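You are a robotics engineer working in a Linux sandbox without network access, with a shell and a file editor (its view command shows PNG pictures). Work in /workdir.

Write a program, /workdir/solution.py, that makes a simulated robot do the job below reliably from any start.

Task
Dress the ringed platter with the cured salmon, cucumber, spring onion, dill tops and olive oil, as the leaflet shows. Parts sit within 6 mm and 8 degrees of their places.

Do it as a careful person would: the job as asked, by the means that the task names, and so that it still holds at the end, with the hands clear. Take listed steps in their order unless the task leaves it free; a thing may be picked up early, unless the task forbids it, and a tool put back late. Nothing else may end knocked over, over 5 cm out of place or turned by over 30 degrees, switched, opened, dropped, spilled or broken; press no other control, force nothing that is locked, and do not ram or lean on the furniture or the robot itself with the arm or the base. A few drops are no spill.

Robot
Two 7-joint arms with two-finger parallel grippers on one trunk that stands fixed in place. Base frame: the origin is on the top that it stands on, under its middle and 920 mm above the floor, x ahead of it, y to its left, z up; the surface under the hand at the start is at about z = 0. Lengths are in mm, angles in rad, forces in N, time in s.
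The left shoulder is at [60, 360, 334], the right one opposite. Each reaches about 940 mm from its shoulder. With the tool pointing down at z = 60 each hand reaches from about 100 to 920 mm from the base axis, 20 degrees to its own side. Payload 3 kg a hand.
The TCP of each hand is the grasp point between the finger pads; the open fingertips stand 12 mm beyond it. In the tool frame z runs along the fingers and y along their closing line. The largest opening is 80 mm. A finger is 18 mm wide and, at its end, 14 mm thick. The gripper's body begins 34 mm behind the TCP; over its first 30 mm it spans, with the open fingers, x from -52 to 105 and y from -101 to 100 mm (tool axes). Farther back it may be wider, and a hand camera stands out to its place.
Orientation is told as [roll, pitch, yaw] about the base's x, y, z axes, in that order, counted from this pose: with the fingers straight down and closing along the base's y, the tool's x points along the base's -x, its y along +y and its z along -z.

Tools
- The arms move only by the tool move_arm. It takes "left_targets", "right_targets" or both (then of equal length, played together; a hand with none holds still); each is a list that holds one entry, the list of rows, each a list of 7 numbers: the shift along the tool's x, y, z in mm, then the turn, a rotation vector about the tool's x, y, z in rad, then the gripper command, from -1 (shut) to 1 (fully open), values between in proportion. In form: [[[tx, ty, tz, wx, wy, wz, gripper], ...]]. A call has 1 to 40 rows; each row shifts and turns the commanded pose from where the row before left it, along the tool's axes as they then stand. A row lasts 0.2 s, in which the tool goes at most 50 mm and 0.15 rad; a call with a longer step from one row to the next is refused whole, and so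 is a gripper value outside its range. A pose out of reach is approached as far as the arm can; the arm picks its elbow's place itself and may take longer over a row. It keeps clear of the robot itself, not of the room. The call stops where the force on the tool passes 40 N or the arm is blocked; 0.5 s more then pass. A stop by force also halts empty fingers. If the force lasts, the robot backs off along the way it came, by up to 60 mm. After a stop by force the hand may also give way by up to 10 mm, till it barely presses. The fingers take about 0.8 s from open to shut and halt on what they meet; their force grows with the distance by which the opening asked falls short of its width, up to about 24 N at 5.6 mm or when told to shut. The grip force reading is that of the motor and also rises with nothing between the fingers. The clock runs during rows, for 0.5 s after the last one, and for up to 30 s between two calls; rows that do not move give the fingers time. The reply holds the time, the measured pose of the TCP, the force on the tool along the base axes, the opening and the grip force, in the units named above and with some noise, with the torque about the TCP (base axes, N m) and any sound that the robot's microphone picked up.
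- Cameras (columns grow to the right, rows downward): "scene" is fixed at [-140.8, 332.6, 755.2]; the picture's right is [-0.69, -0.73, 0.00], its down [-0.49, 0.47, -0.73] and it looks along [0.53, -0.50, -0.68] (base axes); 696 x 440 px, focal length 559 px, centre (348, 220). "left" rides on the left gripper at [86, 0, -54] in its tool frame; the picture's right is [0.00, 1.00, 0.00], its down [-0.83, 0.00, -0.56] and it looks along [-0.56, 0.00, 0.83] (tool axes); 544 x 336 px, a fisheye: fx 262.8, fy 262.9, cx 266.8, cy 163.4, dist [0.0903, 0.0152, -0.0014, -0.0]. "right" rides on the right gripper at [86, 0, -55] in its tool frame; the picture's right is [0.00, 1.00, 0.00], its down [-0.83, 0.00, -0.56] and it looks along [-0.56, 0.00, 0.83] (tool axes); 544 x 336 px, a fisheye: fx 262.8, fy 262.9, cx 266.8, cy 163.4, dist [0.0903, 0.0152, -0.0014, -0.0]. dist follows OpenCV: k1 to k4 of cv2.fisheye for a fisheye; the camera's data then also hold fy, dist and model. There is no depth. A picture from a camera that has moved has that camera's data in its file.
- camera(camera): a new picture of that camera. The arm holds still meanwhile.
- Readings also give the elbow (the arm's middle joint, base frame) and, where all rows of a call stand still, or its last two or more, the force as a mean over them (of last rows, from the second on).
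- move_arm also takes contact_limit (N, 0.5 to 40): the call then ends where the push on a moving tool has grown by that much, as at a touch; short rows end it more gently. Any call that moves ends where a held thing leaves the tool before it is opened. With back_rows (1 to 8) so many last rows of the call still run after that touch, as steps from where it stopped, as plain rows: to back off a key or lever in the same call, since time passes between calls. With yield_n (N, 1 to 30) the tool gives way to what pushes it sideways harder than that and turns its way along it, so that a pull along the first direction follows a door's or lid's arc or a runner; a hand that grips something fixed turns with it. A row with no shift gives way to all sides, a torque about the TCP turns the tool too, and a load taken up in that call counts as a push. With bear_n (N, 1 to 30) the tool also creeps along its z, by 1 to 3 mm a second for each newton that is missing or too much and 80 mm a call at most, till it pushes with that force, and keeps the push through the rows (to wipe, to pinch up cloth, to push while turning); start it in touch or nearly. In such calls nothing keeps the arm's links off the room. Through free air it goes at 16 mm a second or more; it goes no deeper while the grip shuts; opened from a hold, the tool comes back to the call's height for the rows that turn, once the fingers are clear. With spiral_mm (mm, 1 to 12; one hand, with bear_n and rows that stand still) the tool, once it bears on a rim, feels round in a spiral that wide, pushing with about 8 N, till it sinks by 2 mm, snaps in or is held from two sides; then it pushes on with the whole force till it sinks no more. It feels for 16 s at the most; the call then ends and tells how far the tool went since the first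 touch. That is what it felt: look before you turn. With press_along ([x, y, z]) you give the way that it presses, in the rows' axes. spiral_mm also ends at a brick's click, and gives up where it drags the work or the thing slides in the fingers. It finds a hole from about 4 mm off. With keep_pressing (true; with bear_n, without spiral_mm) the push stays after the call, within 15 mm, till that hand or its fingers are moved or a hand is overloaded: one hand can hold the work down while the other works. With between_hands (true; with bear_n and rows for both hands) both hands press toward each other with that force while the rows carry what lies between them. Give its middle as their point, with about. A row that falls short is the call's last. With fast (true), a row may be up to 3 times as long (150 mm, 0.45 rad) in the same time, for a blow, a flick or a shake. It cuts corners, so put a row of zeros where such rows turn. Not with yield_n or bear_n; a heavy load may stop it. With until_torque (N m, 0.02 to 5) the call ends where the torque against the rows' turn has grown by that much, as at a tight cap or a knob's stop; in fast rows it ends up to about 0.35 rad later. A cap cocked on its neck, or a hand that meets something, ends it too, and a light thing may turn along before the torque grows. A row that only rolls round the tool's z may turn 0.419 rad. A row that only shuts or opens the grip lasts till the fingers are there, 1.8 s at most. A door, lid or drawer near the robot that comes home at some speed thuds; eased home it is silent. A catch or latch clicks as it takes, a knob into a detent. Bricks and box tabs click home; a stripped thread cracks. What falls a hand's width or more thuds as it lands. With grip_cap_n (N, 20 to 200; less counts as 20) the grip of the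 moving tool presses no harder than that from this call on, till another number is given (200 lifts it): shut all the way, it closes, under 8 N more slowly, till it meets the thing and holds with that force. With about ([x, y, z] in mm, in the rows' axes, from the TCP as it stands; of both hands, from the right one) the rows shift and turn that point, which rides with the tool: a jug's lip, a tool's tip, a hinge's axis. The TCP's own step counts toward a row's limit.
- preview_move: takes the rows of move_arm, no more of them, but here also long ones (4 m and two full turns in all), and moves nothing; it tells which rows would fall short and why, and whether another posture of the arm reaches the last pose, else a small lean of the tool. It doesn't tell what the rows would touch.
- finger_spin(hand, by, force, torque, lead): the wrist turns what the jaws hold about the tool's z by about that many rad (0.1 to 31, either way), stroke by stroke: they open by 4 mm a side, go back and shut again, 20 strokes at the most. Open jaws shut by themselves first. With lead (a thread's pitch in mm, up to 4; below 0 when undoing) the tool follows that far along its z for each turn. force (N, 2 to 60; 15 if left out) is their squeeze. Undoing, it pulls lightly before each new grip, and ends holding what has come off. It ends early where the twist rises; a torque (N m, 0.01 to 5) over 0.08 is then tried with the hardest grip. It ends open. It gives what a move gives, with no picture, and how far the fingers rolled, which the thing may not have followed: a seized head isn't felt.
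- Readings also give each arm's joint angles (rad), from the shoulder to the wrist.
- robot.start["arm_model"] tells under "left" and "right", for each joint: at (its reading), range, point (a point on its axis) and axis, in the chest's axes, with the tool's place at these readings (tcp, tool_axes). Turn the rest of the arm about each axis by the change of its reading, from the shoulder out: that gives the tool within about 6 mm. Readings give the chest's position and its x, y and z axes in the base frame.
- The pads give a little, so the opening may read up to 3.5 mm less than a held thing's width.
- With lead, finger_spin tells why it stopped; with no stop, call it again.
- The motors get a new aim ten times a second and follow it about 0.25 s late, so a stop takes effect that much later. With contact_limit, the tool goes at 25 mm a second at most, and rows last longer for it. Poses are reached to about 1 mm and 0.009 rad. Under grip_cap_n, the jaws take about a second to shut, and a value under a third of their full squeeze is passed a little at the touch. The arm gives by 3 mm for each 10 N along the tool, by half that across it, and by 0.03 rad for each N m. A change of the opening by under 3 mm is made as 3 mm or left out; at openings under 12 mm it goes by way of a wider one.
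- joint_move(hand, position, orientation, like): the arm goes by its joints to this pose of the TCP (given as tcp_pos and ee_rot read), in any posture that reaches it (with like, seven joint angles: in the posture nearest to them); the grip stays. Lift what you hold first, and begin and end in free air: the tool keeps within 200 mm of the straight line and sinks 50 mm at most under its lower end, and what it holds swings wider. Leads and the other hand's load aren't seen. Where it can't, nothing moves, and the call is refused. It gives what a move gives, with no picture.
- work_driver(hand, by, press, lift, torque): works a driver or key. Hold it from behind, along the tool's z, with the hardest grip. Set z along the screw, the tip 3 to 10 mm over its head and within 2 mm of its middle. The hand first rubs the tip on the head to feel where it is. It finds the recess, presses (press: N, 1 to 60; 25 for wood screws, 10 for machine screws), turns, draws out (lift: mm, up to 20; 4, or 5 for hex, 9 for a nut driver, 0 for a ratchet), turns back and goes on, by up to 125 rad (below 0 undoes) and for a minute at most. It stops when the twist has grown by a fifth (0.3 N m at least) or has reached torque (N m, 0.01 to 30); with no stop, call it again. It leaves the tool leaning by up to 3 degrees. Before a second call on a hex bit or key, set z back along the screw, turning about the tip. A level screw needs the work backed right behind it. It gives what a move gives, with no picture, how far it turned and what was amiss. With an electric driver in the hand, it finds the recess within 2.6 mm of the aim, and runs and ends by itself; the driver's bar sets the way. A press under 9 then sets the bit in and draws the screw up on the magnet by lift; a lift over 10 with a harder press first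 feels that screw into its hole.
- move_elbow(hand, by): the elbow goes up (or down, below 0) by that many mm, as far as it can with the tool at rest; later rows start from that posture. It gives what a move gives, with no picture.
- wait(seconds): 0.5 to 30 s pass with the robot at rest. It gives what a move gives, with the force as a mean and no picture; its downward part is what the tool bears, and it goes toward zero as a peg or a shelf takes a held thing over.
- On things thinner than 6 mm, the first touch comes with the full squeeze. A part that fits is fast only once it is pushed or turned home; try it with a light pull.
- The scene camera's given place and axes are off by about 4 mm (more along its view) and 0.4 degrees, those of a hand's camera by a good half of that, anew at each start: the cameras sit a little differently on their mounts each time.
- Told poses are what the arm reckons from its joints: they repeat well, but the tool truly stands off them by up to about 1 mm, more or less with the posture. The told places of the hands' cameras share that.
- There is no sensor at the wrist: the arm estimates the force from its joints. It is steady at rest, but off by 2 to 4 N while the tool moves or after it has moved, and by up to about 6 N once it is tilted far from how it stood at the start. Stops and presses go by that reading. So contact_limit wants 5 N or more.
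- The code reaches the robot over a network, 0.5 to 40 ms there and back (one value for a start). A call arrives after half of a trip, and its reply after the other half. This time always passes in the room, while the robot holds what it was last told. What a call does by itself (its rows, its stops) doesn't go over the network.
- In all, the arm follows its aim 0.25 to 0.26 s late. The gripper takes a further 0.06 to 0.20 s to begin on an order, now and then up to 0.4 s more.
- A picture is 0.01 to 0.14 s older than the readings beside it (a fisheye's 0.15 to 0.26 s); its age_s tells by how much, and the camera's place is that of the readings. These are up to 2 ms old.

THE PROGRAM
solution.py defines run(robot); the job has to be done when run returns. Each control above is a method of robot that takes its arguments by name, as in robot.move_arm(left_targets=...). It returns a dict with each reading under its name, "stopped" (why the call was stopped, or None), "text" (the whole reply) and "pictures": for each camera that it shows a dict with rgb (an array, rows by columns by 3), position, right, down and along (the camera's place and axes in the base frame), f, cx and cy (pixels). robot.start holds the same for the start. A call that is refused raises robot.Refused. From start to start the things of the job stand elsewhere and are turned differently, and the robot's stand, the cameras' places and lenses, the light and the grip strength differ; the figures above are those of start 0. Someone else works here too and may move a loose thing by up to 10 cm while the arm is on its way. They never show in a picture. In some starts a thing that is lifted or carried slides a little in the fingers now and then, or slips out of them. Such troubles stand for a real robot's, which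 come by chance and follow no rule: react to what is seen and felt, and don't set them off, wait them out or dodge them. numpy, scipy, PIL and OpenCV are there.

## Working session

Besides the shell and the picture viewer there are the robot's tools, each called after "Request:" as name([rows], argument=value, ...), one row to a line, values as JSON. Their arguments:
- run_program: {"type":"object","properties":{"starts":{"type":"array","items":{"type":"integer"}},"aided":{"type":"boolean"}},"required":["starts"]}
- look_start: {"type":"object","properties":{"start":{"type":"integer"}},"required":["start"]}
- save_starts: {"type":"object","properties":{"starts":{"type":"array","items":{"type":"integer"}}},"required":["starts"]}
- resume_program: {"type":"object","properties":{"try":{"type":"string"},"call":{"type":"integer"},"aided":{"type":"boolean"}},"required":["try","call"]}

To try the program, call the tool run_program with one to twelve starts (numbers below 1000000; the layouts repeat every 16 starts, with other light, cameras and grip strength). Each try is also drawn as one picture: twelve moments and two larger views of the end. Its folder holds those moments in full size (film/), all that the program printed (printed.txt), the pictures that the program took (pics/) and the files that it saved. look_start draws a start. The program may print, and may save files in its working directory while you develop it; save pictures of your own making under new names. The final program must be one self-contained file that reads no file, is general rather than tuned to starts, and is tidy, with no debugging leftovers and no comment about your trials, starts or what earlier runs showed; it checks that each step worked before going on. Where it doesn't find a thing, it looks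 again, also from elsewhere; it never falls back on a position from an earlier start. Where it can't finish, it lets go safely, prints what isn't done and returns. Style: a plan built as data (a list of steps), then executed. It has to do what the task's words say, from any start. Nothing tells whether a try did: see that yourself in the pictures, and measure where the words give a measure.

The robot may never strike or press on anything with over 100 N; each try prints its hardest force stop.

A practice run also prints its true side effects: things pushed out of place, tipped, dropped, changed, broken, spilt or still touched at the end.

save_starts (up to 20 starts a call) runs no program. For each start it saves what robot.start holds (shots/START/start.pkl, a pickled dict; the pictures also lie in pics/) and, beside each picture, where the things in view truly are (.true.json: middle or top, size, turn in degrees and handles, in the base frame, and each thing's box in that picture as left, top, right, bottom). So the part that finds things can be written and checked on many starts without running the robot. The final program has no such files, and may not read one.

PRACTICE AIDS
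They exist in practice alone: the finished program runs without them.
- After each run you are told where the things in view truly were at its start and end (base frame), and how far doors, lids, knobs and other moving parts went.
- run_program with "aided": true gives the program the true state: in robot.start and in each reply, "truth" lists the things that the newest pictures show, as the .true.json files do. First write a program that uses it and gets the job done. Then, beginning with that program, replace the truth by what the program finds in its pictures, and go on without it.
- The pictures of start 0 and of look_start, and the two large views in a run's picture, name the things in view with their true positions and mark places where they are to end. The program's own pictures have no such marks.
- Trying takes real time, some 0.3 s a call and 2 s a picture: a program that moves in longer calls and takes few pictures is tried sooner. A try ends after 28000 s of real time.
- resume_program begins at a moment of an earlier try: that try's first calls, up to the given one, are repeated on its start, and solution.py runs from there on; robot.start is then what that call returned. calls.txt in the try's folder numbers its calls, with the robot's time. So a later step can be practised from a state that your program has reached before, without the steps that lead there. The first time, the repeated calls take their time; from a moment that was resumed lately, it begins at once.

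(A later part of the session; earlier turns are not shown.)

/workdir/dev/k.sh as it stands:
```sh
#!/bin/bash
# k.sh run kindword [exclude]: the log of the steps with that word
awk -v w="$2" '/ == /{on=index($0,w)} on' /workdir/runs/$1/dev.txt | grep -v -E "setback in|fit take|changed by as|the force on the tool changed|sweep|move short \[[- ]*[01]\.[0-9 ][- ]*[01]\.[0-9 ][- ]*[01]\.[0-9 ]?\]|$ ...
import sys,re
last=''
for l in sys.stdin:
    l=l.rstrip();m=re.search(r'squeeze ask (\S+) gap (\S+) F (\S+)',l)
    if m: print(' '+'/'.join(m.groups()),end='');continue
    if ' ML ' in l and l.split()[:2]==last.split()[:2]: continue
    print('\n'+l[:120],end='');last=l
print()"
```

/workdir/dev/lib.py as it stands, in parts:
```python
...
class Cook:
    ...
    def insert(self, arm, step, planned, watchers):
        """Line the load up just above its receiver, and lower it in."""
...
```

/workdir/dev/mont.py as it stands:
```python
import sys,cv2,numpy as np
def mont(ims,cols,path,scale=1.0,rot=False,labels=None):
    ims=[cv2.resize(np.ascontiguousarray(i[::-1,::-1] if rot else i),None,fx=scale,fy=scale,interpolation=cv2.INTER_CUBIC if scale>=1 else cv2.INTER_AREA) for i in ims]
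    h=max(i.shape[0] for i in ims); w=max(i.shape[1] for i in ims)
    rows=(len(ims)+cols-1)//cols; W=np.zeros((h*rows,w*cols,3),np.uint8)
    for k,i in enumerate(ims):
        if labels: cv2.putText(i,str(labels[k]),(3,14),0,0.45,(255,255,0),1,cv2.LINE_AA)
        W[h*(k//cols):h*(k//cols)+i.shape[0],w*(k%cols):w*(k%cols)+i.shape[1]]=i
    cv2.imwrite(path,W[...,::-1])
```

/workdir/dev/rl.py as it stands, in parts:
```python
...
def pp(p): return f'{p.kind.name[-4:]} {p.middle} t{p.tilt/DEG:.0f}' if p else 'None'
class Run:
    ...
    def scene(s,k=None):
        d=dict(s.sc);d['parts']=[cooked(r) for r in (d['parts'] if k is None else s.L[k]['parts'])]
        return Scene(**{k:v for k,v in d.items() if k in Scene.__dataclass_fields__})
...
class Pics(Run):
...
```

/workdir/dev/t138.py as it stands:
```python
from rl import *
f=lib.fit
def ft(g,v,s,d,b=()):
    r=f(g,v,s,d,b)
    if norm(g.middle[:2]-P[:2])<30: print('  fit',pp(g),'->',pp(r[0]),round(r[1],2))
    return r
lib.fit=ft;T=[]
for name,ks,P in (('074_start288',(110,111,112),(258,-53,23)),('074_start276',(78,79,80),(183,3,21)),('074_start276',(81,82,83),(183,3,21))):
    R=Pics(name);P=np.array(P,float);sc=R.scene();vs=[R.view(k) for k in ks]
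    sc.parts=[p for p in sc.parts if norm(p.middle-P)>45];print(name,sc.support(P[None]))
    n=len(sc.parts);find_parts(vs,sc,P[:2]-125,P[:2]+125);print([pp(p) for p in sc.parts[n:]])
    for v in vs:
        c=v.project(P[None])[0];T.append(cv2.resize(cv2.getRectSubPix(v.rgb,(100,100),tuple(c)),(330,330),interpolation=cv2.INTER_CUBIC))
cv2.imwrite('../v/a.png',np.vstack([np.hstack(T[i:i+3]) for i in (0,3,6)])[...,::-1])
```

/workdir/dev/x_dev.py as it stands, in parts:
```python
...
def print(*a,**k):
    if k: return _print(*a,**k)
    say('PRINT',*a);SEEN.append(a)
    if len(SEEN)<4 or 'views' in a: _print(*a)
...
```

```bash
cd /workdir/dev; cat src/60_arm.py | sed -n 1,400p
```

```text
# ---------------------------------------------------------------- moving an arm

BODY_MARGIN = 33.0    # what the robot keeps between its own links
ARMS_MARGIN = 12.0    # kept between the two arms on top of that
ROOM_MARGIN = 18.0    # kept from the things on the counter while travelling
TRAVEL_FLOOR = 50.0   # nothing travels lower than this
TOUCH_FORCE = 6.0     # the push on a moving tool that counts as a touch
FELT_GRIP = 0.7       # the grip force that tells of something between the fingers
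JOINT_WEIGHTS = np.array([1.0, 1.0, 1.0, 1.0, 0.7, 0.7, 0.45])
EASY_POSTURE = np.array([0, -0.3, 0, 2.3, 0, 1.1, 0])


def spill_room(tools, load):
    """By how many more degrees the load may tilt in each tool pose."""
    if load is None or load.kind is not OIL:
        return np.full(tools.shape[:-2], 180.0)
    return 9 - angle_between(tools[..., :3, :3] @ load.axis, UP) / DEG


class Arm:
    """One arm of the robot: its readings, its moves and the checks before them."""

    def __init__(self, robot, side, scene):
        self.robot, self.side, self.scene = robot, side, scene
        self.other = None
        self.load = None     # the part in the fingers, in the tool frame
        self.opening = 80.0  # the opening that frees that part
        self.shunned = []    # tool poses at which a grasp went wrong
        self.claimed = []    # postures that the other arm has to leave free
        start = robot.start
        self.chain = Chain(start["arm_model"][side], np.array(start["chest position"]))
        scene.columns.append(self.chain.shoulder[:2])
        self.read(start)
        self.asked_gap = min(self.gap, 80.0)
        self.lens = Lens(start["pictures"][side])
        self.mount = inverse(self.tool) @ camera_pose(start["pictures"][side])
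        self.fixtures = np.vstack([MAST, [*start["pictures"]["scene"]["position"], 25]])
        self.parked = EASY_POSTURE + [0, -0.25, 0, 0, 0, 0.25, 0]
        self.parked[0] = 0.8 * self.chain.signs[0] * np.sign(self.chain.shoulder[1])
        self.random = np.random.default_rng(0)

    def read(self, reply):
        turned = Rotation.from_euler("xyz", reply[f"{self.side}_ee_rot"]).as_matrix()
        self.tool = pose(reply[f"{self.side}_tcp_pos"], turned @ DOWNWARD)
        self.q = np.array(reply[f"{self.side}_joint angles"])
        self.gap = reply[f"{self.side}_finger_gap"]
        self.grip_force = reply[f"{self.side}_grip_force"]
        return reply

    # -- checks

    def other_balls(self, *postures, margin=ARMS_MARGIN):
        """The bulk of the rest of the robot, with the other arm in all of the postures."""
        chain = self.other.chain
        return np.vstack([np.c_[chain.balls(q), chain.radii + margin] for q in postures]
                         + [self.fixtures])

    def body_gap(self, q, *other_postures):
        """The least gap between this arm and the rest of the robot, for each posture."""
        chain, rest = self.chain, self.other_balls(*other_postures)
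        balls = chain.balls(q)
        moving = chain.owner >= 2
        return np.minimum(chain.own_gap(balls),
                          ball_gap(balls[..., moving, :], chain.radii[moving],
                                   rest[:, :3], rest[:, 3]))

    def column_gap(self, tools):
        hand = self.chain.hand
        return (self.scene.column_distance(carried(tools, hand[:, :3])) - hand[:, 3]).min(-1)

    def link_gap(self, q):
        """The least gap between the links behind the hand and the things on the counter."""
        links = (self.chain.owner >= 3) & (self.chain.owner <= 7)
        gaps = self.scene.distance(self.chain.balls(q)[..., links, :]) - self.chain.radii[links]
        return gaps.min(-1)

    def hand_gaps(self, tools, opening, but=()):
        """The least gaps of the fingers and of the hand's body, for each tool pose."""
        hand = self.chain.hand
        fingers = self.scene.distance(carried(tools, finger_points(opening)), but)
        body = self.scene.distance(carried(tools, hand[:, :3]), but) - hand[:, 3]
        return fingers.min(-1), body.min(-1)

    def fits_at(self, tool):
        """Whether the wrist and the hand's body are clear in a tool pose near the present one."""
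        wrist = (self.chain.owner >= 5) & (self.chain.owner <= 7)
        balls = carried(tool @ inverse(self.tool), self.chain.balls(self.q)[wrist])
        gaps = self.scene.distance(balls) - self.chain.radii[wrist]
        return min(gaps.min(), self.hand_gaps(tool, self.opening)[1]) > 0

    def travel_room(self, tools, load, but=()):
        """By how much the hand and its load exceed the room that they need to travel."""
        fingers = beads([((0, -46, 0), (0, 46, 0), 13)])
        balls = np.vstack([self.chain.hand, fingers] + ([load.balls()] if load else []))
        points = carried(tools, balls[:, :3])
        room = np.minimum(self.scene.distance(points, but) - ROOM_MARGIN,
                          points[..., 2] - TRAVEL_FLOOR)
        return (room - balls[:, 3]).min(-1)

    def headroom(self):
        """How far the hand can sink before it or its load meets something."""
        drops = np.arange(0.0, 600.0)
        balls = np.vstack([self.chain.hand, self.load.balls()])
        tools = shifted(self.tool, -drops[:, None] * UP)
        gaps = (self.scene.distance(carried(tools, balls[:, :3])) - balls[:, 3]).min(-1)
        return drops[np.argmax(np.minimum(gaps, self.hand_gaps(tools, self.opening)[0]) < 2)]

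    def slack(self, q):
        """By how much each posture exceeds all margins for travelling."""
        tools = self.chain.tool_pose(q)
        return np.stack([self.body_gap(q, self.other.q, *self.other.claimed) - BODY_MARGIN,
                         self.link_gap(q) - ROOM_MARGIN, self.travel_room(tools, self.load),
                         spill_room(tools, self.load)], -1)

    def ranked_postures(self, tools, costs, near):
        """Postures for the tool poses, the handiest first, in batches of (postures, numbers)."""
        for best in batches(np.argsort(costs)[:min(1000, np.isfinite(costs).sum())], 250):
            q, index = self.chain.postures(tools[best])
            way = norm((q - near) * JOINT_WEIGHTS)
            strain = 0.5 * np.abs(q[:, 2]) + 0.25 * np.abs(q[:, 4])
            strain += 3 * np.maximum(0.35 - self.chain.leeway(q), 0)
            for batch in batches(np.argsort(costs[best[index]] + 0.5 * way + strain)[:4000], 40):
                yield q[batch], best[index[batch]]

    # -- travelling by the joints

    def route(self, goal):
        """Postures that lead to the goal by straight joint moves, or None."""
        floor = np.minimum(self.slack(np.array([self.q, goal])).min(0) - 2, -2)

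        def passable(a, b):
            q = np.linspace(a, b, 3 + int(norm((b - a) * JOINT_WEIGHTS) / 0.04))
            path = self.chain.tool_pose(q)[:, :3, 3]
            stray = norm(path - np.linspace(path[0], path[-1], len(path))).max()
            sink = min(path[0, 2], path[-1, 2]) - path[:, 2].min()
            return stray < 150 and sink < 30 and (self.slack(q) > floor).all()

        if passable(self.q, goal):
            return [goal]
        ends = np.array([self.q, goal])
        outward = unit((self.chain.tool_pose(ends)[:, :3, 3] - self.chain.shoulder) * [1, 1, 0])
        nodes = [ends, EASY_POSTURE[None]]
        for shift in (UP * 120, UP * 60 + outward * 120):
            raised = self.chain.follow(ends, shift, 3)[0][:, 1:]
            nodes.append(np.linspace(raised[0], raised[1], 5).reshape(-1, 7))
        nodes = np.vstack(nodes)
        spread = self.random.uniform(0.05, 0.5, (400, 1)) * self.random.normal(size=(400, 7))
        extra = np.vstack([nodes[2:], self.level_postures(ends),
                           nodes[self.random.integers(len(nodes), size=400)] + spread])
        extra = extra[self.chain.leeway(extra) > 0.08]
        nodes = np.vstack([ends] + [q[(self.slack(q) > 0).all(-1)] for q in batches(extra, 30)])
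        lengths = norm((nodes[:, None] - nodes) * JOINT_WEIGHTS)
        costs = lengths + 0.15 * lengths ** 2 + 0.3
        costs[0, 1] = costs[1, 0] = np.inf
        checked = set()
        for _ in range(400):
            total, before = dijkstra(costs, indices=0, return_predecessors=True)
            if np.isinf(total[1]):
                break
            path = [1]
            while path[0] != 0:
                path.insert(0, before[path[0]])
            for a, b in zip(path, path[1:]):
                if (a, b) not in checked and not passable(nodes[a], nodes[b]):
                    costs[a, b] = costs[b, a] = np.inf
                    break
                checked.add((a, b))
            else:
                return list(nodes[path[1:]])
        return None

    def level_postures(self, ends):
        """Postures above the way between two others, with the tool tilted as at its end."""
        between = ends[0] + self.random.uniform(size=(40, 1)) * (ends[1] - ends[0])
        tools, upward = self.chain.tool_pose(between), self.chain.tool_pose(ends[1])[2, :3]
        level = [swing(rotation @ upward, UP) @ rotation for rotation in tools[:, :3, :3]]
        spins = turn(UP, self.random.uniform(-1.45, 1.45, 40) ** 3)
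        places = tools[:, :3, 3] + self.random.uniform((0, -40, 10), (90, 40, 80), (40, 3))
        q, index = self.chain.postures(pose(places, spins @ level))
        return q[np.argsort(norm((q - between[index]) * JOINT_WEIGHTS))[:160:2]]

    def joint_move(self, q, halvings=3):
        """Go to the posture in one move, or in shorter ones where the robot refuses that."""
        tool = self.chain.tool_pose(q)
        angles = Rotation.from_matrix(tool[:3, :3] @ DOWNWARD).as_euler("xyz")
        try:
            reply = self.robot.joint_move(hand=self.side, position=tool[:3, 3].tolist(),
                                          orientation=angles.tolist(), like=q.tolist())
        except self.robot.Refused as refusal:
            if not halvings:
                raise Setback(f"the {self.side} arm refused a move: {refusal}") from None
            self.joint_move((self.q + q) / 2, halvings - 1)
            self.joint_move(q, halvings - 1)
        else:
            stopped = self.read(reply)["stopped"]
            if "left the tool" in str(stopped) and halvings and self.load and self.has_grip():
                self.joint_move(q, halvings - 1)
            elif stopped:
                raise Setback(f"the {self.side} arm {stopped}")

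    def travel(self, goal):
        route = self.route(goal)
        if route is None:
            raise Setback(f"no clear way for the {self.side} arm")
        for q in route:
            self.joint_move(q)

    def travel_to_any(self, tools, costs):
        """Go to the handiest of the tool poses that is clear, and return its number."""
        setback, tries = Setback(f"no clear posture for the {self.side} arm"), 0
        roomy = (self.travel_room(tools, self.load) > 4) & (self.column_gap(tools) > BODY_MARGIN)
        hand, rest = self.chain.hand[::2], self.other_balls(self.other.q, *self.other.claimed)
        for batch in batches(np.flatnonzero(roomy), 200):
            gaps = ball_gap(carried(tools[batch], hand[:, :3]), hand[:, 3], rest[:, :3], rest[:, 3])
            roomy[batch] = gaps > BODY_MARGIN + 6
        for q, index in self.ranked_postures(tools, np.where(roomy, costs, np.inf), self.q):
            clear = np.flatnonzero((self.slack(q) > 4).all(-1))
            if len(clear):
                try:
                    self.travel(q[clear[0]])
                    return index[clear[0]]
                except Setback as reason:
                    setback, tries = reason, tries + 1
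                    if tries == 3:
                        break
        raise setback

    def park(self):
        """Go high up to the arm's own side, unless it is there."""
        if np.abs(self.q - self.parked).max() > 0.2:
            self.travel(self.parked)

    def take_the_floor(self):
        """Get the other arm out of the way."""
        try:
            self.other.park()
        except Setback:
            self.park()
            self.other.park()

    # -- straight moves and the grip

    def rows(self, target):
        """Rows for a straight move from where the tool is."""
        change = inverse(self.tool) @ target
        spin = rotation_vector(change[:3, :3])
        count = int(np.clip(np.ceil(max(norm(change[:3, 3]) / 5, norm(spin) / 0.05)), 1, 40))
        return [[*(rotation_matrix(-spin * k / count) @ change[:3, 3] / count).tolist(),
                 *(spin / count).tolist(), self.asked_gap / 40 - 1] for k in range(count)]

    def play(self, rows, **options):
        return self.read(self.robot.move_arm(**{f"{self.side}_targets": [rows]}, **options))

    def move(self, target):
        """Go straight to the target, unless a touch stops the tool twice at the same place.

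        Returns by how much the tool stays short of it.
        """
        short = np.inf
        for _ in range(5):
            stopped = self.play(self.rows(target), contact_limit=TOUCH_FORCE)["stopped"]
            before, short = short, norm((target - self.tool)[:3, 3])
            if short < (1.5 if stopped else 0.4) or short > before - 1.5:
                break
        return short

    def rest(self):
        self.read(self.robot.wait(seconds=0.5))

    def set_gap(self, gap):
        self.asked_gap = float(np.clip(gap, 0, 80))
        self.play([[0, 0, 0, 0, 0, 0, self.asked_gap / 40 - 1]])

    def squeeze(self, holds):
        """Close on a part, each time a little further, till the fingers hold it.

        A soft part keeps giving way, so each touch lowers the force that is asked for.
        """
        width, bite, least, step, most = holds.pinch
        gap = width - bite
        for _ in range(40):
            self.set_gap(gap)
            force = self.grip_force
            if least < force < most:
                self.asked_gap = min(gap, self.gap + 0.8)
                return
            self.set_gap(min(holds.opening, gap + 11))
            if force >= most:
                self.rest()
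                gap += 0.8
            elif force > FELT_GRIP:
                gap, least = gap - step, 0.85 * least
            else:
                gap -= 1.4 * step
            if gap < width / 2:
                break
        self.set_gap(holds.opening)
        raise Setback("the fingers found nothing to hold")

    def has_grip(self):
        """Whether the load is felt in the fingers, or at least seen there."""
        if self.grip_force < 1:
            self.rest()
        return (self.grip_force > 0.6
                or not is_gone(self.load.moved(self.tool), [self.look()], self.scene))

    def check_grip(self):
        if not self.has_grip():
            raise Setback("it has slipped out of the fingers")

    def check_unshifted(self):
        """Look whether the load has slewed toward a finger, which the hand's camera sees well."""
        known = self.load.moved(self.tool)
        seen, agreement = fit(known, [self.look()], self.scene, HELD)
        if abs((seen.foot - known.foot) @ self.tool[:3, 1]) > 1.7 or 0 < agreement < 0.3:
            raise Setback("it has shifted in the fingers")

    # -- looking

    def look(self):
        self.rest()
        picture = self.robot.camera(camera=self.side)["pictures"][self.side]
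        own = self.chain.owner <= 5
        bodies = np.vstack([np.c_[self.chain.balls(self.q), self.chain.radii][own],
                            self.other_balls(self.other.q, margin=0)])
        return View(picture, self.lens, self.tool, self.gap, bodies)

    def look_down(self, eye, bearing):
        """A picture straight down from `eye`, its long side about along the bearing."""
        options = [(side + off, lean) for side in (-90, 90) for off in (-30, 0, 30)
                   for lean in (38, 25)]
        rotations = np.array([attitude(bearing + yaw * DEG, lean * DEG) for yaw, lean in options])
        costs = np.array([abs(abs(yaw) - 90) / 20 - lean / 10 for yaw, lean in options])
        self.travel_to_any(pose(eye - rotations @ self.mount[:3, 3], rotations), costs)
        return self.look()

    def look_at(self, target, distance, slant, unlike=(), toward=()):
        self.go_to_see(target, distance, slant, unlike, toward)
        return self.look()

    def go_to_see(self, target, distance, slant, unlike, toward):
        """Aim the camera at the target from about that far, and about `slant` off the vertical.

        It looks from another side than the views in `unlike`, and by preference from
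        one of the sides in `toward`.
        """
        options = [(heading(side * DEG), step) for side in range(0, 360, 20) for step in range(7)]
        sides, steps = (np.array(column) for column in zip(*options))
        slants = np.interp(steps, (0, 4), (slant, max(slant, 58 * DEG)))[:, None]
        lines = np.sin(slants) * sides + np.cos(slants) * UP
        eyes = target + lines * (distance * (1 + 0.12 * steps))[:, None]
        costs = 1.2 * steps
        if len(toward):
            costs += 4 * np.min([angle_between(sides, side) for side in toward], 0) ** 2
        for view in unlike:
            costs += 9 * np.maximum(1.3 * slant - angle_between(lines, view.eye - target), 0)
        sight = np.linspace(target + 60 * lines, eyes, 16, axis=1)
        costs += 20 * (self.scene.column_distance(sight).min(-1) < 25)
        hand = self.other.chain.hand
        for tool in self.other.chain.tool_pose(np.array([self.other.q, *self.other.claimed[1:]])):
            costs += 3 * ramp(ball_gap(sight, 0, carried(tool, hand[:, :3]), hand[:, 3]), 12, 2)
        if self.scene.leaflet is not None:
            costs += 20 * (self.scene.leaflet_distance(sight).min(-1) < 10)
            aimed_at = [part for part in self.scene.parts if norm(part.middle - target) < 20]
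            near = target + circle(12, -3, 6)
            costs += [4 * self.scene.hides(near, eye, aimed_at).mean() for eye in eyes]
        turns = [(attitude(yaw * DEG, lean * DEG), abs(lean) / 80)
                 for yaw in range(0, 360, 20) for lean in range(-48, 49, 16)]
        rotations = np.array([rotation for rotation, _ in turns])
        tools = pose(eyes[:, None] - rotations @ self.mount[:3, 3], rotations)
        spot = self.lens.project(carried(inverse(tools @ self.mount), target[None])[..., 0, :])
        off = norm((spot - self.lens.centre - (0, 5)) / (190, 85))
        costs = costs[:, None] + [cost for _, cost in turns] + off ** 2
        self.travel_to_any(tools[off < 1], costs[off < 1])
```

```bash
cd /workdir/dev; cat x_dev.py | head -120; grep -n -i -E "==|inspect|PRINT" /workdir/runs/074_start276/dev.txt | sed -n 1,60p | cut -c1-160
```

```text
# ---- development wrapper
import pickle,time,sys,copy,traceback
np.set_printoptions(precision=1,suppress=True,linewidth=200)
LOG=[];TR=[[]];CLOCK=[0];OUT=open('dev.txt','w')
def say(*a): print(f'{CLOCK[0]:6.0f} v{len(LOG)}',*a,file=OUT,flush=True)
def pp(p): return f'{p.kind.name[-4:]} {p.middle} t{p.tilt/DEG:.0f}' if p else 'None'
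def near(p):
    T=[t for t in TR[0] if t['name'][-4:]==p.kind.name[-4:]]
    if not T: return ''
    t=min(T,key=lambda t:norm(p.middle-t['centre']));return f"| err {p.middle-t['centre']} T{t['tilt']}"
def ang(a,b): return round((np.degrees(np.arctan2(a[1],a[0])-np.arctan2(b[1],b[0]))+180)%360-180)
def raw(p): return p and (p.kind.name,p.foot,p.axis,p.step and PLAN.index(p.step))
def hook(cls,name,after=None,before=None):
    f=getattr(cls,name) if cls else globals()[name]
    def g(*a,**k):
        b=before and before(*a,**k)
        try: r=f(*a,**k)
        except Setback as e: say('  setback in',name,e);raise
        after and after(r,*a,**k);return r
    setattr(cls,name,g) if cls else globals().__setitem__(name,g)
_run=run;_print=print;SEEN=[]
def print(*a,**k):
    if k: return _print(*a,**k)
    say('PRINT',*a);SEEN.append(a)
    if len(SEEN)<4 or 'views' in a: _print(*a)
def run(robot):
    t0=time.time();C=[]
    for n in ('camera','move_arm','joint_move','wait'):
        def w(f=getattr(robot,n),n=n,**k):
            d=f(**k);CLOCK[0]=d.get('time',CLOCK[0])
            if n=='camera': TR[0]=d.get('truth') or []
            if d.get('stopped'): say('  STOP',n,d['stopped'][11:75])
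            return d
        setattr(robot,n,w)
    hook(Cook,'__init__',lambda r,s,*a:C.append(s))
    def view(r,s,picture,lens,tool,gap,bodies):
        arm=[a for a in C[0].arms if a.lens is lens][0];sc=C[0].scene
        tag=[f.name for f in traceback.extract_stack() if f.name not in('g','view','look','look_at','<listcomp>')][-3:]
        LOG.append(dict(picture=dict(picture,rgb=cv2.imencode('.png',picture['rgb'])[1]),tool=tool,gap=gap,bodies=bodies.astype(np.float32),tag=tag,side=arm.side,truth=TR[0],time=CLOCK[0],
            parts=[raw(p) for p in sc.parts],arms={a.side:dict(tool=a.tool,q=a.q,gap=a.gap,load=raw(a.load),opening=a.opening) for a in C[0].arms},step=STEP[0]))
    STEP=[None];hook(View,'__init__',view)
    def st(s,step): STEP[0]=PLAN.index(step);s.is_done(step) or say('==',describe(step))
    hook(Cook,'attempt',before=st)
    hook(Lookout,'sweep',lambda r,s,*a:say('sweep',len(s.scene.parts),[pp(p) for p in s.scene.loose_parts()]))
    hook(Lookout,'inspect',lambda r,s,p:say('inspect',pp(r),r and near(r),'n',len(s.scene.parts)))
    hook(Lookout,'search_round',lambda r,s,p:say('search',p,len(s.scene.parts),pp(s.scene.parts[-1])))
    def desc(g,arms,p,seat):
        t=g.approach.tool;l=p.moved(inverse(t));h=carried(inverse(p.frame),t[None,:3,3])[0]
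        say(f"plan {g.arm.side} {type(g.goal).__name__}{getattr(g.goal,'standing','')} cost {g.cost:.1f} lean {angle_between(t[:3,2],-UP)/DEG*np.sign(t[2,0]):.0f} axis {np.degrees(np.arctan2(l.axis[0],-l.axis[2])):.0f} h {h[2]:.0f} off {norm(h[:2]):.0f} w {g.holds.pinch.width}")
    hook(Cook,'choose_grasp',desc)
    hook(Arm,'set_gap',lambda r,s,*a:traceback.extract_stack()[-3].name=='squeeze' and (s.grip_force>.5 or s.asked_gap<33) and say('squeeze ask %.1f gap'%s.asked_gap,s.gap,'F',s.grip_force))
    hook(Arm,'move',lambda r,s,t,*a,**k:r>.8 and say('move short',(s.tool-t)[:3,3],'F',s.grip_force))
    hook(Arm,'travel');hook(Arm,'travel_to_any');hook(Cook,'take');hook(Cook,'deliver')
    def ft(r,guess,views,scene,doubt,but=()):
        who=traceback.extract_stack()[-3].name
        if who in('grip','measure_seated','measure_load'): say(' fit',who,'moved',r[0].middle-guess.middle,'%.0f deg a%.2f'%(angle_between(r[0].axis,guess.axis)/DEG,r[1]),pp(r[0]),near(r[0]))
    hook(None,'fit',ft)
    def state(arm,p=None):
        if p is None: robot.camera(camera=arm.other.side);p=arm.load.moved(arm.tool)
        T=[t for t in TR[0] if norm((np.array(t['centre'])-p.middle)[:2])<20];b=unit(p.belly*[1,1,0]);F=np.array([b,np.cross(UP,b)])
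        d=[t for t in T if 'dill' in t['name']];s=[t for t in T if 'salmon' in t['name']]
        o=min((C[0].place(q) for q in PLAN[1:]),key=lambda q:norm((q-p.middle)[:2]))
        return ' '.join(f"{t['name'][0]} T{t['tilt']} {F@(t['centre']-o)} z{t['centre'][2]:.0f}" for t in d+s)
    hook(None,'measure_planted',lambda r,p,roll,vs:say('after',state(None,p).replace(' s T',' m%.1f s T'%(p.tilt/DEG if r else -1)) if TR[0] else 'm%.1f'%(p.tilt/DEG if r else -1),'ring',[i for i in (0,2,4) if norm(C[0].place(PLAN[13+i//2])-roll.foot)<20],'off',min((p.middle-C[0].place(q) for q in PLAN[13:]),key=norm),'roll',min((roll.foot-C[0].place(q) for q in PLAN[13:]),key=norm)[:2],'yaw',ang(bushy_side(p),[1,0]),'dir',ang(p.axis,bushy_side(p)),'spin',[ang(heading(t['yaw']*DEG),bushy_side(p)) for t in TR[0] if 'dill' in t['name'] and norm(p.middle-t['centre'])<25]))
    hook(None,'plan_regrip',lambda g,arms,p:desc(g,arms,p,None))
    hook(Cook,'lower',lambda r,s,arm,t:arm.load.kind is DILL and TR[0] and say('lowered',state(arm)))
    def lg(s,arm,way):
        l=arm.load
        if l.kind is DILL:
            if l.moved(arm.tool).tilt<.3 and TR[0]: say('before',state(arm))
            T=[t for t in TR[0] if 'dill' in t['name'] and norm(t['centre']-l.moved(arm.tool).middle)<40];sd=np.degrees(np.arctan2(arm.tool[1,0],arm.tool[0,0]));b=l.moved(arm.tool).belly
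            say(f"release {arm.side} side {sd:.0f} gap {arm.gap} stem y {l.at(58)[1]:.1f} belly {(np.degrees(np.arctan2(b[1],b[0]))-sd+180)%360-180:.0f} spin",T and round((T[0]['yaw']-sd+180)%360-180))
    hook(Cook,'let_go',before=lg)
    hook(None,'is_gone',lambda r,p,*a:r and say('GONE',pp(p),traceback.extract_stack()[-3].name))
    EXTRA(locals())
    try: _run(robot)
    except Exception: say(traceback.format_exc());print(traceback.format_exc()[-600:])
    finally:
        sc=dict(vars(C[0].scene));sc['parts']=[raw(p) for p in sc['parts']]
        pickle.dump((LOG[:70],sc,{a.side:(a.lens.correction,a.lens.white) for a in C[0].arms}),open('log.pkl','wb'));[pickle.dump(LOG[i:i+70],open(f'log_{i:03d}.pkl','wb')) for i in range(70,len(LOG),70)];print(len(LOG),'views',round(time.time()-t0),'s');OUT.close()
def EXTRA(env): pass
2:    94 v22 == the cucumber cup on ring 1
3:   134 v25 inspect  cup [211.3  95.6  21. ] t0 | err [-0.7  0.6 -0. ] T0 n 16
8:   146 v26 PRINT the cucumber cup on ring 1: the cucumber cup is not where it was
9:   146 v26 == the cucumber cup on ring 1
10:   164 v29 GONE  cup [211.3  95.6  21. ] t0 inspect
11:   164 v29 inspect None None n 16
12:   184 v32 inspect  cup [249.9  77.2  21. ] t0 | err [-0.1  0.2 -0. ] T0 n 17
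19:   226 v39 == the cucumber cup on ring 3
21:   285 v52 inspect curl [379.1  67.1  13.5] t0 | err [ 0.1  1.1 -0.5] T0 n 17
22:   296 v55 inspect curl [311.2  50.   19.2] t20 | err [ 0.2  0.  -0.8] T21 n 19
23:   310 v58 inspect curl [ 187.8 -139.7   13.5] t0 | err [-1.2  0.3 -0.5] T0 n 19
24:   326 v61 inspect  cup [211.2 159.6  21. ] t0 | err [-0.8  0.6  0. ] T0 n 19
25:   335 v64 inspect  cup [211.  159.6  21. ] t0 | err [-1.   0.6  0. ] T0 n 19
35:   384 v71 == the cucumber cup on ring 5
39:   449 v84 inspect curl [183.2   3.   25.5] t12 | err [-127.8  -47.     5.5] T21 n 17
41:   467 v88 PRINT the cucumber cup on ring 5: no cucumber cup is to be seen
42:   467 v88 == the cucumber cup on ring 5
44:   525 v101 inspect curl [379.3  67.   13.5] t0 | err [ 0.3  1.  -0.5] T0 n 17
45:   536 v104 inspect curl [311.   50.1  19.3] t20 | err [-0.   0.1 -0.7] T21 n 17
46:   549 v107 inspect curl [ 188.  -139.4   13.5] t0 | err [-1.   0.6 -0.5] T0 n 17
47:   563 v110 inspect rush [183.   -1.8  25.1] t72 | err [-312.   -11.8  -11.9] T0 n 16
49:   582 v114 PRINT the cucumber cup on ring 5: no cucumber cup is to be seen
50:   582 v114 == the cucumber cup on ring 5
52:   646 v127 inspect curl [379.3  67.1  13.5] t0 | err [ 0.3  1.1 -0.5] T0 n 17
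53:   657 v130 inspect curl [311.   50.   19.3] t20 | err [ 0.   0.  -0.7] T21 n 17
54:   670 v133 inspect curl [ 188.  -139.5   13.5] t0 | err [-1.   0.5 -0.5] T0 n 17
56:   684 v137 PRINT the cucumber cup on ring 5: no cucumber cup is to be seen
57:   684 v137 == the cucumber cup on ring 5
59:   748 v150 inspect curl [379.2  67.1  13.5] t0 | err [ 0.2  1.1 -0.5] T0 n 18
60:   760 v153 inspect curl [311.2  50.   19.3] t20 | err [ 0.2  0.  -0.7] T21 n 18
61:   773 v156 inspect curl [ 187.8 -139.5   13.5] t0 | err [-1.2  0.5 -0.5] T0 n 18
63:   786 v160 PRINT the cucumber cup on ring 5: no cucumber cup is to be seen
64:   786 v160 == the cucumber cup on ring 5
66:   847 v173 inspect curl [379.3  67.1  13.5] t0 | err [ 0.3  1.1 -0.5] T0 n 19
67:   858 v176 inspect curl [310.9  50.3  19.3] t20 | err [-0.1  0.3 -0.7] T21 n 19
68:   872 v179 inspect curl [ 187.7 -139.6   13.5] t0 | err [-1.3  0.4 -0.5] T0 n 19
70:   885 v183 PRINT the cucumber cup on ring 5: no cucumber cup is to be seen
71:   885 v183 == the cucumber cup on ring 5
73:   945 v196 inspect curl [379.2  67.1  13.5] t0 | err [ 0.2  1.1 -0.5] T0 n 19
74:   956 v199 inspect curl [311.1  50.   19.5] t20 | err [ 0.1  0.  -0.5] T21 n 19
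75:   970 v202 inspect curl [ 187.9 -139.6   13.5] t0 | err [-1.1  0.4 -0.5] T0 n 19
77:   983 v206 PRINT the cucumber cup on ring 5: no cucumber cup is to be seen
78:   983 v206 == the cucumber cup on ring 5
80:  1042 v219 inspect curl [379.3  67.   13.5] t0 | err [ 0.3  1.  -0.5] T0 n 19
81:  1053 v222 inspect curl [311.1  50.1  19.2] t20 | err [ 0.1  0.1 -0.8] T21 n 19
82:  1066 v225 inspect curl [ 187.8 -139.6   13.5] t0 | err [-1.2  0.4 -0.5] T0 n 19
84:  1079 v229 PRINT the cucumber cup on ring 5: no cucumber cup is to be seen
85:  1079 v229 == the cucumber cup on ring 5
87:  1138 v242 inspect curl [379.2  67.1  13.5] t0 | err [ 0.2  1.1 -0.5] T0 n 19
88:  1150 v245 inspect curl [311.1  50.   19.5] t20 | err [ 0.1  0.  -0.5] T21 n 19
89:  1163 v248 inspect curl [ 188.  -139.6   13.5] t0 | err [-1.   0.4 -0.5] T0 n 19
91:  1176 v252 PRINT the cucumber cup on ring 5: no cucumber cup is to be seen
92:  1176 v252 == the cucumber cup on ring 5
94:  1235 v265 inspect curl [379.1  67.1  13.5] t0 | err [ 0.1  1.1 -0.5] T0 n 19
95:  1246 v268 inspect curl [311.1  50.   19.4] t21 | err [ 0.1  0.  -0.6] T21 n 19
96:  1260 v271 inspect curl [ 187.9 -139.7   13.5] t0 | err [-1.1  0.3 -0.5] T0 n 19
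98:  1273 v275 PRINT the cucumber cup on ring 5: no cucumber cup is to be seen
99:  1273 v275 == the salmon roll on ring 1
101:  1287 v278 inspect roll [ 172.2 -257.3   15. ] t0 | err [ 0.2 -0.3 -0. ] T0 n 19
114:  1350 v285 == the salmon roll on ring 3
```

```bash
cd /workdir/dev; export OMP_NUM_THREADS=1; time python3 t138.py
```

```text
074_start288 [8.]
  fit roll [257. -50.  23.] t0 -> roll [256.6 -50.6  20.8] t10 0.41
  fit roll [257. -50.  22.] t90 -> roll [258.1 -50.   24.7] t63 0.33
  fit roll [257. -50.  22.] t90 -> roll [255.9 -48.1  19.9] t83 0.28
  fit roll [257. -50.  22.] t90 -> roll [257.8 -48.5  22.3] t73 0.33
  fit roll [257. -50.  22.] t90 -> roll [256.  -52.8  22.9] t73 0.36
[]
074_start276 [8.]
  fit curl [190.   14.   21.5] t0 -> curl [184.6   4.8  23.9] t5 0.8
  fit  cup [190.   14.   21.5] t0 ->  cup [182.7   3.3  21.4] t0 0.94
  fit  cup [182.7   3.3  21.4] t0 ->  cup [182.7   3.2  21.3] t0 0.94
  fit  cup [182.7   3.2  21. ] t0 ->  cup [182.4   3.1  21. ] t0 0.94
[' cup [182.4   3.1  21. ] t0']
074_start276 [8.]
  fit curl [182.    2.   21.5] t0 -> curl [182.8   3.2  24.1] t2 0.59
  fit  cup [182.    2.   21.5] t0 ->  cup [182.6   3.1  20.9] t0 0.87
  fit  cup [182.6   3.1  20.9] t0 ->  cup [182.6   3.1  20.9] t0 0.87
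  fit  cup [182.6   3.1  21. ] t0 ->  cup [182.6   3.   21. ] t0 0.87
[' cup [182.6   3.   21. ] t0']
real	0m2.112s
user	0m1.901s
sys	0m0.103s
```

```bash
cd /workdir/dev; python3 - <<'E'
import re
for l in open('/workdir/runs/074_start276/dev.txt'):
    if ' sweep ' in l or ' search ' in l:
        out=[]
        for m in re.finditer(r"(\w+) \[\s*(-?[\d.]+)\s+(-?[\d.]+)\s+(-?[\d.]+)\s*\] t(\d+)",l):
            x,y,z=map(float,m.group(2,3,4))
            if abs(x-183)<70 and abs(y-3)<70: out.append((m.group(1),x,y,z,m.group(5)))
        print(l[:22],out)
E
python3 - <<'E'
import sys;sys.path.insert(0,'/workdir/dev')
from rl import *
R=Pics('074_start276');sc=R.scene()
for p in sc.parts: print(pp(p),p.step and p.step.ring)
E
```

```text
    94 v22 sweep 16 [' [('curl', 187.4, 5.5, 43.2, '37')]
   265 v49 sweep 17 [' [('curl', 187.4, 5.5, 43.2, '37'), ('rush', 183.0, -1.8, 25.1, '72')]
   426 v81 sweep 17 [' [('curl', 187.4, 5.5, 43.2, '37'), ('rush', 183.0, -1.8, 25.1, '72')]
   467 v88 search [ 34 [('curl', 183.2, 3.0, 25.5, '12')]
   504 v98 sweep 17 [' [('rush', 183.0, -1.8, 25.1, '72'), ('curl', 183.2, 3.0, 25.5, '12')]
   582 v114 search [ 3 [('rush', 208.3, 10.9, 30.7, '33')]
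   620 v124 sweep 17 [ [('rush', 183.0, -1.8, 25.1, '72'), ('rush', 208.3, 10.9, 30.7, '33')]
   684 v137 search [ 3 []
   725 v147 sweep 18 [ [('rush', 183.0, -1.8, 25.1, '72'), ('rush', 208.3, 10.9, 30.7, '33'), ('rush', 169.7, -1.6, 34.9, '122')]
   786 v160 search [ 3 []
   826 v170 sweep 19 [ [('rush', 183.0, -1.8, 25.1, '72'), ('rush', 208.3, 10.9, 30.7, '33'), ('rush', 169.7, -1.6, 34.9, '122'), ('rush', 187.9, 18.3, 41.8, '135')]
   885 v183 search [ 3 []
   924 v193 sweep 19 [ [('rush', 183.0, -1.8, 25.1, '72'), ('rush', 208.3, 10.9, 30.7, '33'), ('rush', 169.7, -1.6, 34.9, '122'), ('rush', 187.9, 18.3, 41.8, '135')]
   983 v206 search [ 3 []
  1023 v216 sweep 19 [ [('rush', 183.0, -1.8, 25.1, '72'), ('rush', 208.3, 10.9, 30.7, '33'), ('rush', 169.7, -1.6, 34.9, '122'), ('rush', 187.9, 18.3, 41.8, '135')]
  1079 v229 search [ 3 []
  1117 v239 sweep 19 [ [('rush', 183.0, -1.8, 25.1, '72'), ('rush', 208.3, 10.9, 30.7, '33'), ('rush', 169.7, -1.6, 34.9, '122'), ('rush', 187.9, 18.3, 41.8, '135')]
  1176 v252 search [ 3 []
  1214 v262 sweep 19 [ [('rush', 183.0, -1.8, 25.1, '72'), ('rush', 208.3, 10.9, 30.7, '33'), ('rush', 169.7, -1.6, 34.9, '122'), ('rush', 187.9, 18.3, 41.8, '135')]
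  1273 v275 search [ 3 []
roll [ 270.  -439.1   15. ] t0 None
dish [ 459.4 -322.4   13.5] t0 None
rush [494.5  10.   37. ] t0 None
rush [496.3  74.7  37. ] t0 None
rush [495.2 138.9  37. ] t0 None
 top [443.2 192.3  10.8] t77 None
 top [517.3 -59.   10.6] t78 None
 top [630.2 135.    9.7] t77 None
rush [183.   -1.8  25.1] t72 None
 cup [ 418.  -119.6   22.9] t0 None
 cup [315.5 -60.9  22.7] t0 0
rush [169.7  -1.6  34.9] t122 None
rush [187.9  18.3  41.8] t135 None
curl [379.1  67.1  13.5] t0 None
curl [311.1  50.   19.4] t21 None
curl [ 187.9 -139.7   13.5] t0 None
roll [ 416.2 -119.3   34.2] t0 4
roll [313.4 -61.3  33.4] t0 1
```

View /workdir/v/a.png

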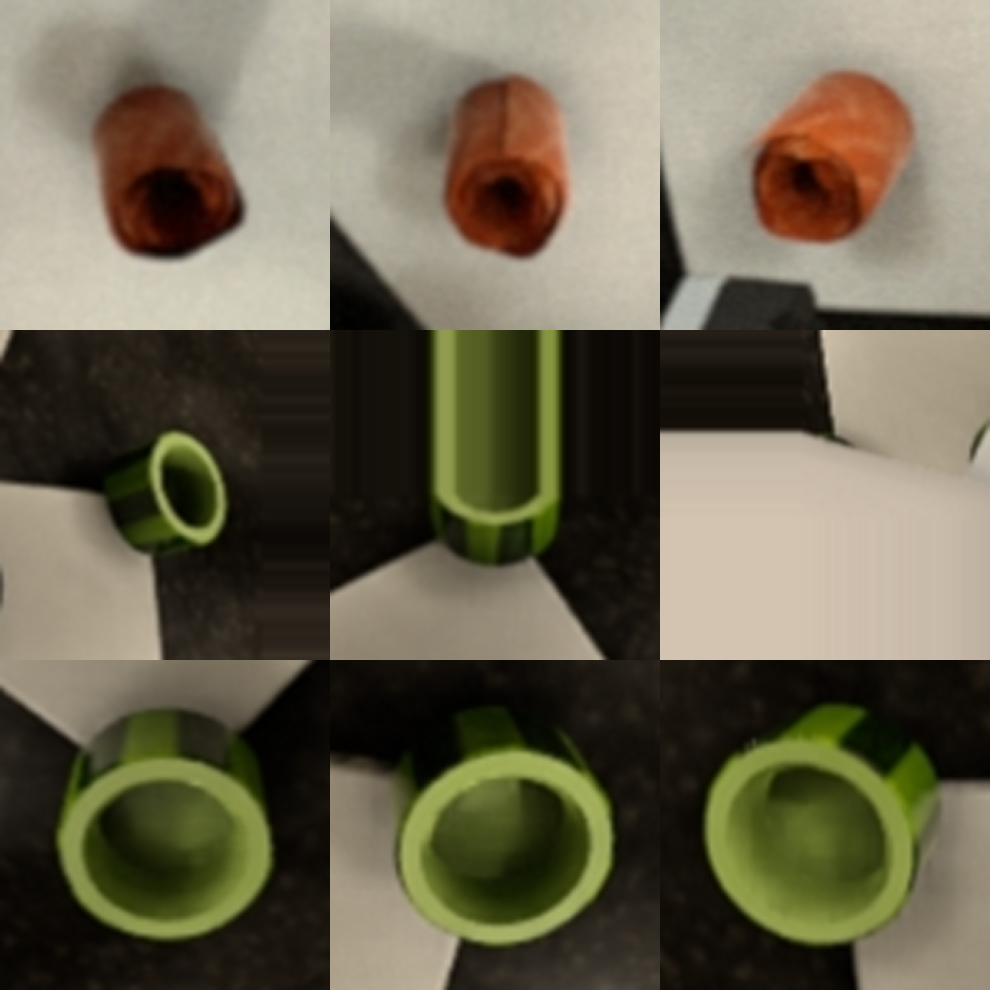

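```bash
cd /workdir/runs; for r in $(ls | cut -d_ -f1 | sort -u); do n=$(ls -d ${r}_* | wc -l); s=$(du -smc ${r}_*/log*.pkl 2>/dev/null | tail -1 | cut -f1); echo -n "$r:$n:${s}MB  "; done; echo; cat /workdir/dev/x_soft.py | head -60; df -h /workdir | tail -1
```

```text
003:1:12MB  004:1:0MB  005:1:22MB  006:1:19MB  007:1:0MB  008:1:0MB  009:2:49MB  010:10:286MB  011:2:18MB  012:3:56MB  013:1:0MB  014:1:0MB  015:1:0MB  016:1:0MB  017:1:0MB  018:4:40MB  019:1:0MB  020:1:0MB  021:1:0MB  022:1:0MB  023:1:0MB  024:1:0MB  025:1:0MB  026:8:0MB  027:1:0MB  028:1:0MB  029:1:0MB  030:8:137MB  031:4:71MB  032:5:100MB  033:10:0MB  034:11:630MB  035:6:120MB  036:12:781MB  037:12:749MB  038:1:0MB  039:1:0MB  040:1:0MB  041:12:1365MB  042:1:0MB  043:1:0MB  044:1:0MB  045:1:0MB  046:1:0MB  047:1:0MB  048:1:0MB  049:1:0MB  050:1:0MB  051:1:0MB  052:1:0MB  053:12:1295MB  054:1:0MB  055:12:762MB  056:1:0MB  057:12:772MB  058:12:787MB  059:12:1077MB  060:10:722MB  061:8:614MB  062:6:454MB  063:6:240MB  064:12:801MB  065:10:385MB  066:12:740MB  067:12:808MB  068:12:767MB  069:12:817MB  070:1:0MB  071:1:25MB  072:12:809MB  073:12:0MB  074:12:21MB  075:1:0MB  076:1:0MB  077:1:0MB  
def EXTRA(env):
    PLAN[:]=[s for s in PLAN if s.kind in (CUP,SALMON)]
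    object.__setattr__(SALMON,'pinch',SALMON.pinch._replace(least=0.75))
    FS=[]
    def rd(r,s,*a):
        if getattr(s,'load',None) and s.load.kind is SALMON: FS.append(s.grip_force)
    hook(Arm,'read',rd)
    def fl(*a,**k):
        if FS: say('FORCES',*FS);FS.clear()
    hook(Cook,'let_go',before=fl);hook(Cook,'notice_losses',before=fl)
    def carry_out(s):
        s.lookout.survey()
        for cycle in range(5):
            for step in PLAN[3:] if cycle else [None]:
                part=next((p for p in s.scene.parts if step and p.step==step),None)
                if part:
                    say('== out: the salmon roll');s.attempts[step]=0
                    try:
                        measure_seated(part,s.lookout.views_round(part.middle,sides=((),)*2),s.scene) if cycle==1 else 0
                        gs=[g for arm in s.arms if (g:=find_grasp(arm,part,seating_holds(SALMON),Stopover(free_spots(arm,part),True)))]
                        if gs:
                            g=min(gs,key=lambda g:g.cost);env['desc'](g,None,part,None);part.step=None
                            s.take(part,g);s.put_down(g.arm,g.goal).failures=0
                    except Setback as e: print('out:',e);s.notice_losses(step);s.empty_hands()
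                while due:=s.due_steps(): s.attempt(due[0])
    Cook.carry_out=carry_out
    hook(Cook,'step_back',lambda r,s:LOG.clear())
/dev/vda        252G   40G   43G  49% /
```

```bash
cd /workdir/dev; ./k.sh 074_start281 "salmon" | tail -70 | cut -c1-150
```

```text
v261 fit grip moved [-0.3 1. -0. ] 0 deg a0.76 roll [416.5 -221. 33.7] t0 | err [0.5 0. 0.7] T0 27.7/27.7/1.6
v261 STOP move_arm row 1 (left hand): the held thing left the tool; the commanded p
v261 FORCES 0.7 0.4 0.9 0.8 1.2 0.9 1.2
v261 == the salmon roll on ring 1
v264 inspect roll [214.9 -60.9 23. ] t0 | err [0.9 0.1 -0. ] T0
v264 plan left Seat cost 2.6 lean -0 axis 0 h 31 off 0 w 28.0
v265 fit grip moved [0.8 0.2 -0. ] 0 deg a0.57 roll [215.6 -60.6 23. ] t0 | err [1.6 0.4 -0. ] T0 27.7/26.6/2.7
v267 ML [1.1 -0.7 0.5] 0 deg a0.71 roll [420.4 -223.4 88.8] t0 | err [0.4 -1.4 0.8] T0
v269 ML [0.3 -0.7 0.6] 0 deg a0.68 roll [419. -223.3 59.2] t0 | err [-0. -1.3 0.2] T0
v269 FORCES 1.6 1.8 1.9 1.9 2.2 2.1 2.0 2.2 2.0 1.8 1.8 1.5 1.6 2.1 1.8
v271 MS [1.3 1.3 -0. ] 0 deg a0.69 roll [418.4 -219.6 34.2] t0 | err [0.4 0.4 1.2] T0
v271 == out: the salmon roll
v271 plan left StopoverTrue cost 7.4 lean -0 axis 0 h 31 off 0 w 28.0
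v272 fit grip moved [-1. 1.2 -0. ] 0 deg a0.68 roll [314.1 -160.6 33.8] t0 | err [-1.9 1.4 0.8] T0 27.7/28.2/0.1 27.2/27.3/0.3 26.7/26.6/0.9
v272 FORCES 1.1 0.8 1.0 1.0 1.0 1.1
v272 == the salmon roll on ring 3
v275 inspect None None
v288 inspect roll [213.7 -62. 23. ] t0 | err [-1.3 -1. 0. ] T0
v288 plan left Seat cost 2.4 lean -0 axis -0 h 31 off 0 w 28.0
v289 fit grip moved [-0.6 0.8 -0. ] 0 deg a0.56 roll [213.1 -61.2 23. ] t0 | err [-1.9 -0.2 -0. ] T0 27.7/27.7/1.7
v291 ML [-0.5 -0.6 0.1] 0 deg a0.73 roll [316.5 -163.4 88.6] t0 | err [-1.5 -1.4 -0.4] T0
v293 ML [-0.8 -0.4 -0.1] 0 deg a0.76 roll [316.2 -163.3 57.9] t0 | err [-1.8 -1.3 -0.1] T0
v293 FORCES 1.0 0.6 1.5 0.8 0.9 1.1 1.1 1.0 1.0 1.1 0.4 1.2 0.4 0.9 0.6 0.9 0.9 1.0
v295 MS [-0.7 1.7 -0. ] 0 deg a0.68 roll [315.1 -159.7 34.2] t0 | err [-1.9 1.3 1.2] T0
v295 == out: the salmon roll
v295 plan left StopoverTrue cost 7.4 lean 0 axis -0 h 31 off 0 w 28.0
v296 fit grip moved [3. -0.4 -0. ] 0 deg a0.67 roll [318.7 -279.4 33.9] t0 | err [2.7 0.6 0.9] T0 27.7/27.5/0.2 27.2/27.3/0.0 26.7/26.6/0.6 26.2/26.6/
v296 FORCES 1.3 0.6 1.6 1.8 2.6
v296 == the salmon roll on ring 5
v299 inspect None None
v312 inspect None None
v316 search [349.7 -220.6 0. ] 15 roll [315.1 -159.7 34.2] t0
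v316 P ring 5: no salmon roll is to be seen
v316 == the salmon roll on ring 5
v329 inspect None None
v333 search [349.7 -220.6 0. ] 15 roll [315.1 -159.7 34.2] t0
v333 P ring 5: no salmon roll is to be seen
v333 == the salmon roll on ring 5
v346 inspect None None
v350 search [349.7 -220.6 0. ] 16 roll [207.2 -59.2 23. ] t0
v353 inspect None None
v353 P ring 5: no salmon roll is to be seen
v353 == the salmon roll on ring 5
v366 inspect None None
v370 search [349.7 -220.6 0. ] 16 roll [207.3 -59.1 23. ] t0
v373 inspect None None
v373 P ring 5: no salmon roll is to be seen
v373 == the salmon roll on ring 5
v386 inspect None None
v390 search [349.7 -220.6 0. ] 15 roll [315.1 -159.7 34.2] t0
v390 P ring 5: no salmon roll is to be seen
v390 == the salmon roll on ring 5
v403 inspect None None
v407 search [349.7 -220.6 0. ] 15 roll [315.1 -159.7 34.2] t0
v407 P ring 5: no salmon roll is to be seen
v407 == the salmon roll on ring 5
v420 inspect None None
v424 search [349.7 -220.6 0. ] 16 roll [207.5 -59.2 23. ] t0
v427 inspect None None
v427 P ring 5: no salmon roll is to be seen
v427 == the salmon roll on ring 5
v440 inspect None None
v444 search [349.7 -220.6 0. ] 15 roll [315.1 -159.7 34.2] t0
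v444 P ring 5: no salmon roll is to be seen
v444 == the salmon roll on ring 5
v457 inspect None None
v461 search [349.7 -220.6 0. ] 15 roll [315.1 -159.7 34.2] t0
v461 P ring 5: no salmon roll is to be seen
v0 PRINT Not done: the salmon roll on ring 5
v0 PRINT 0 views 3274 s
```

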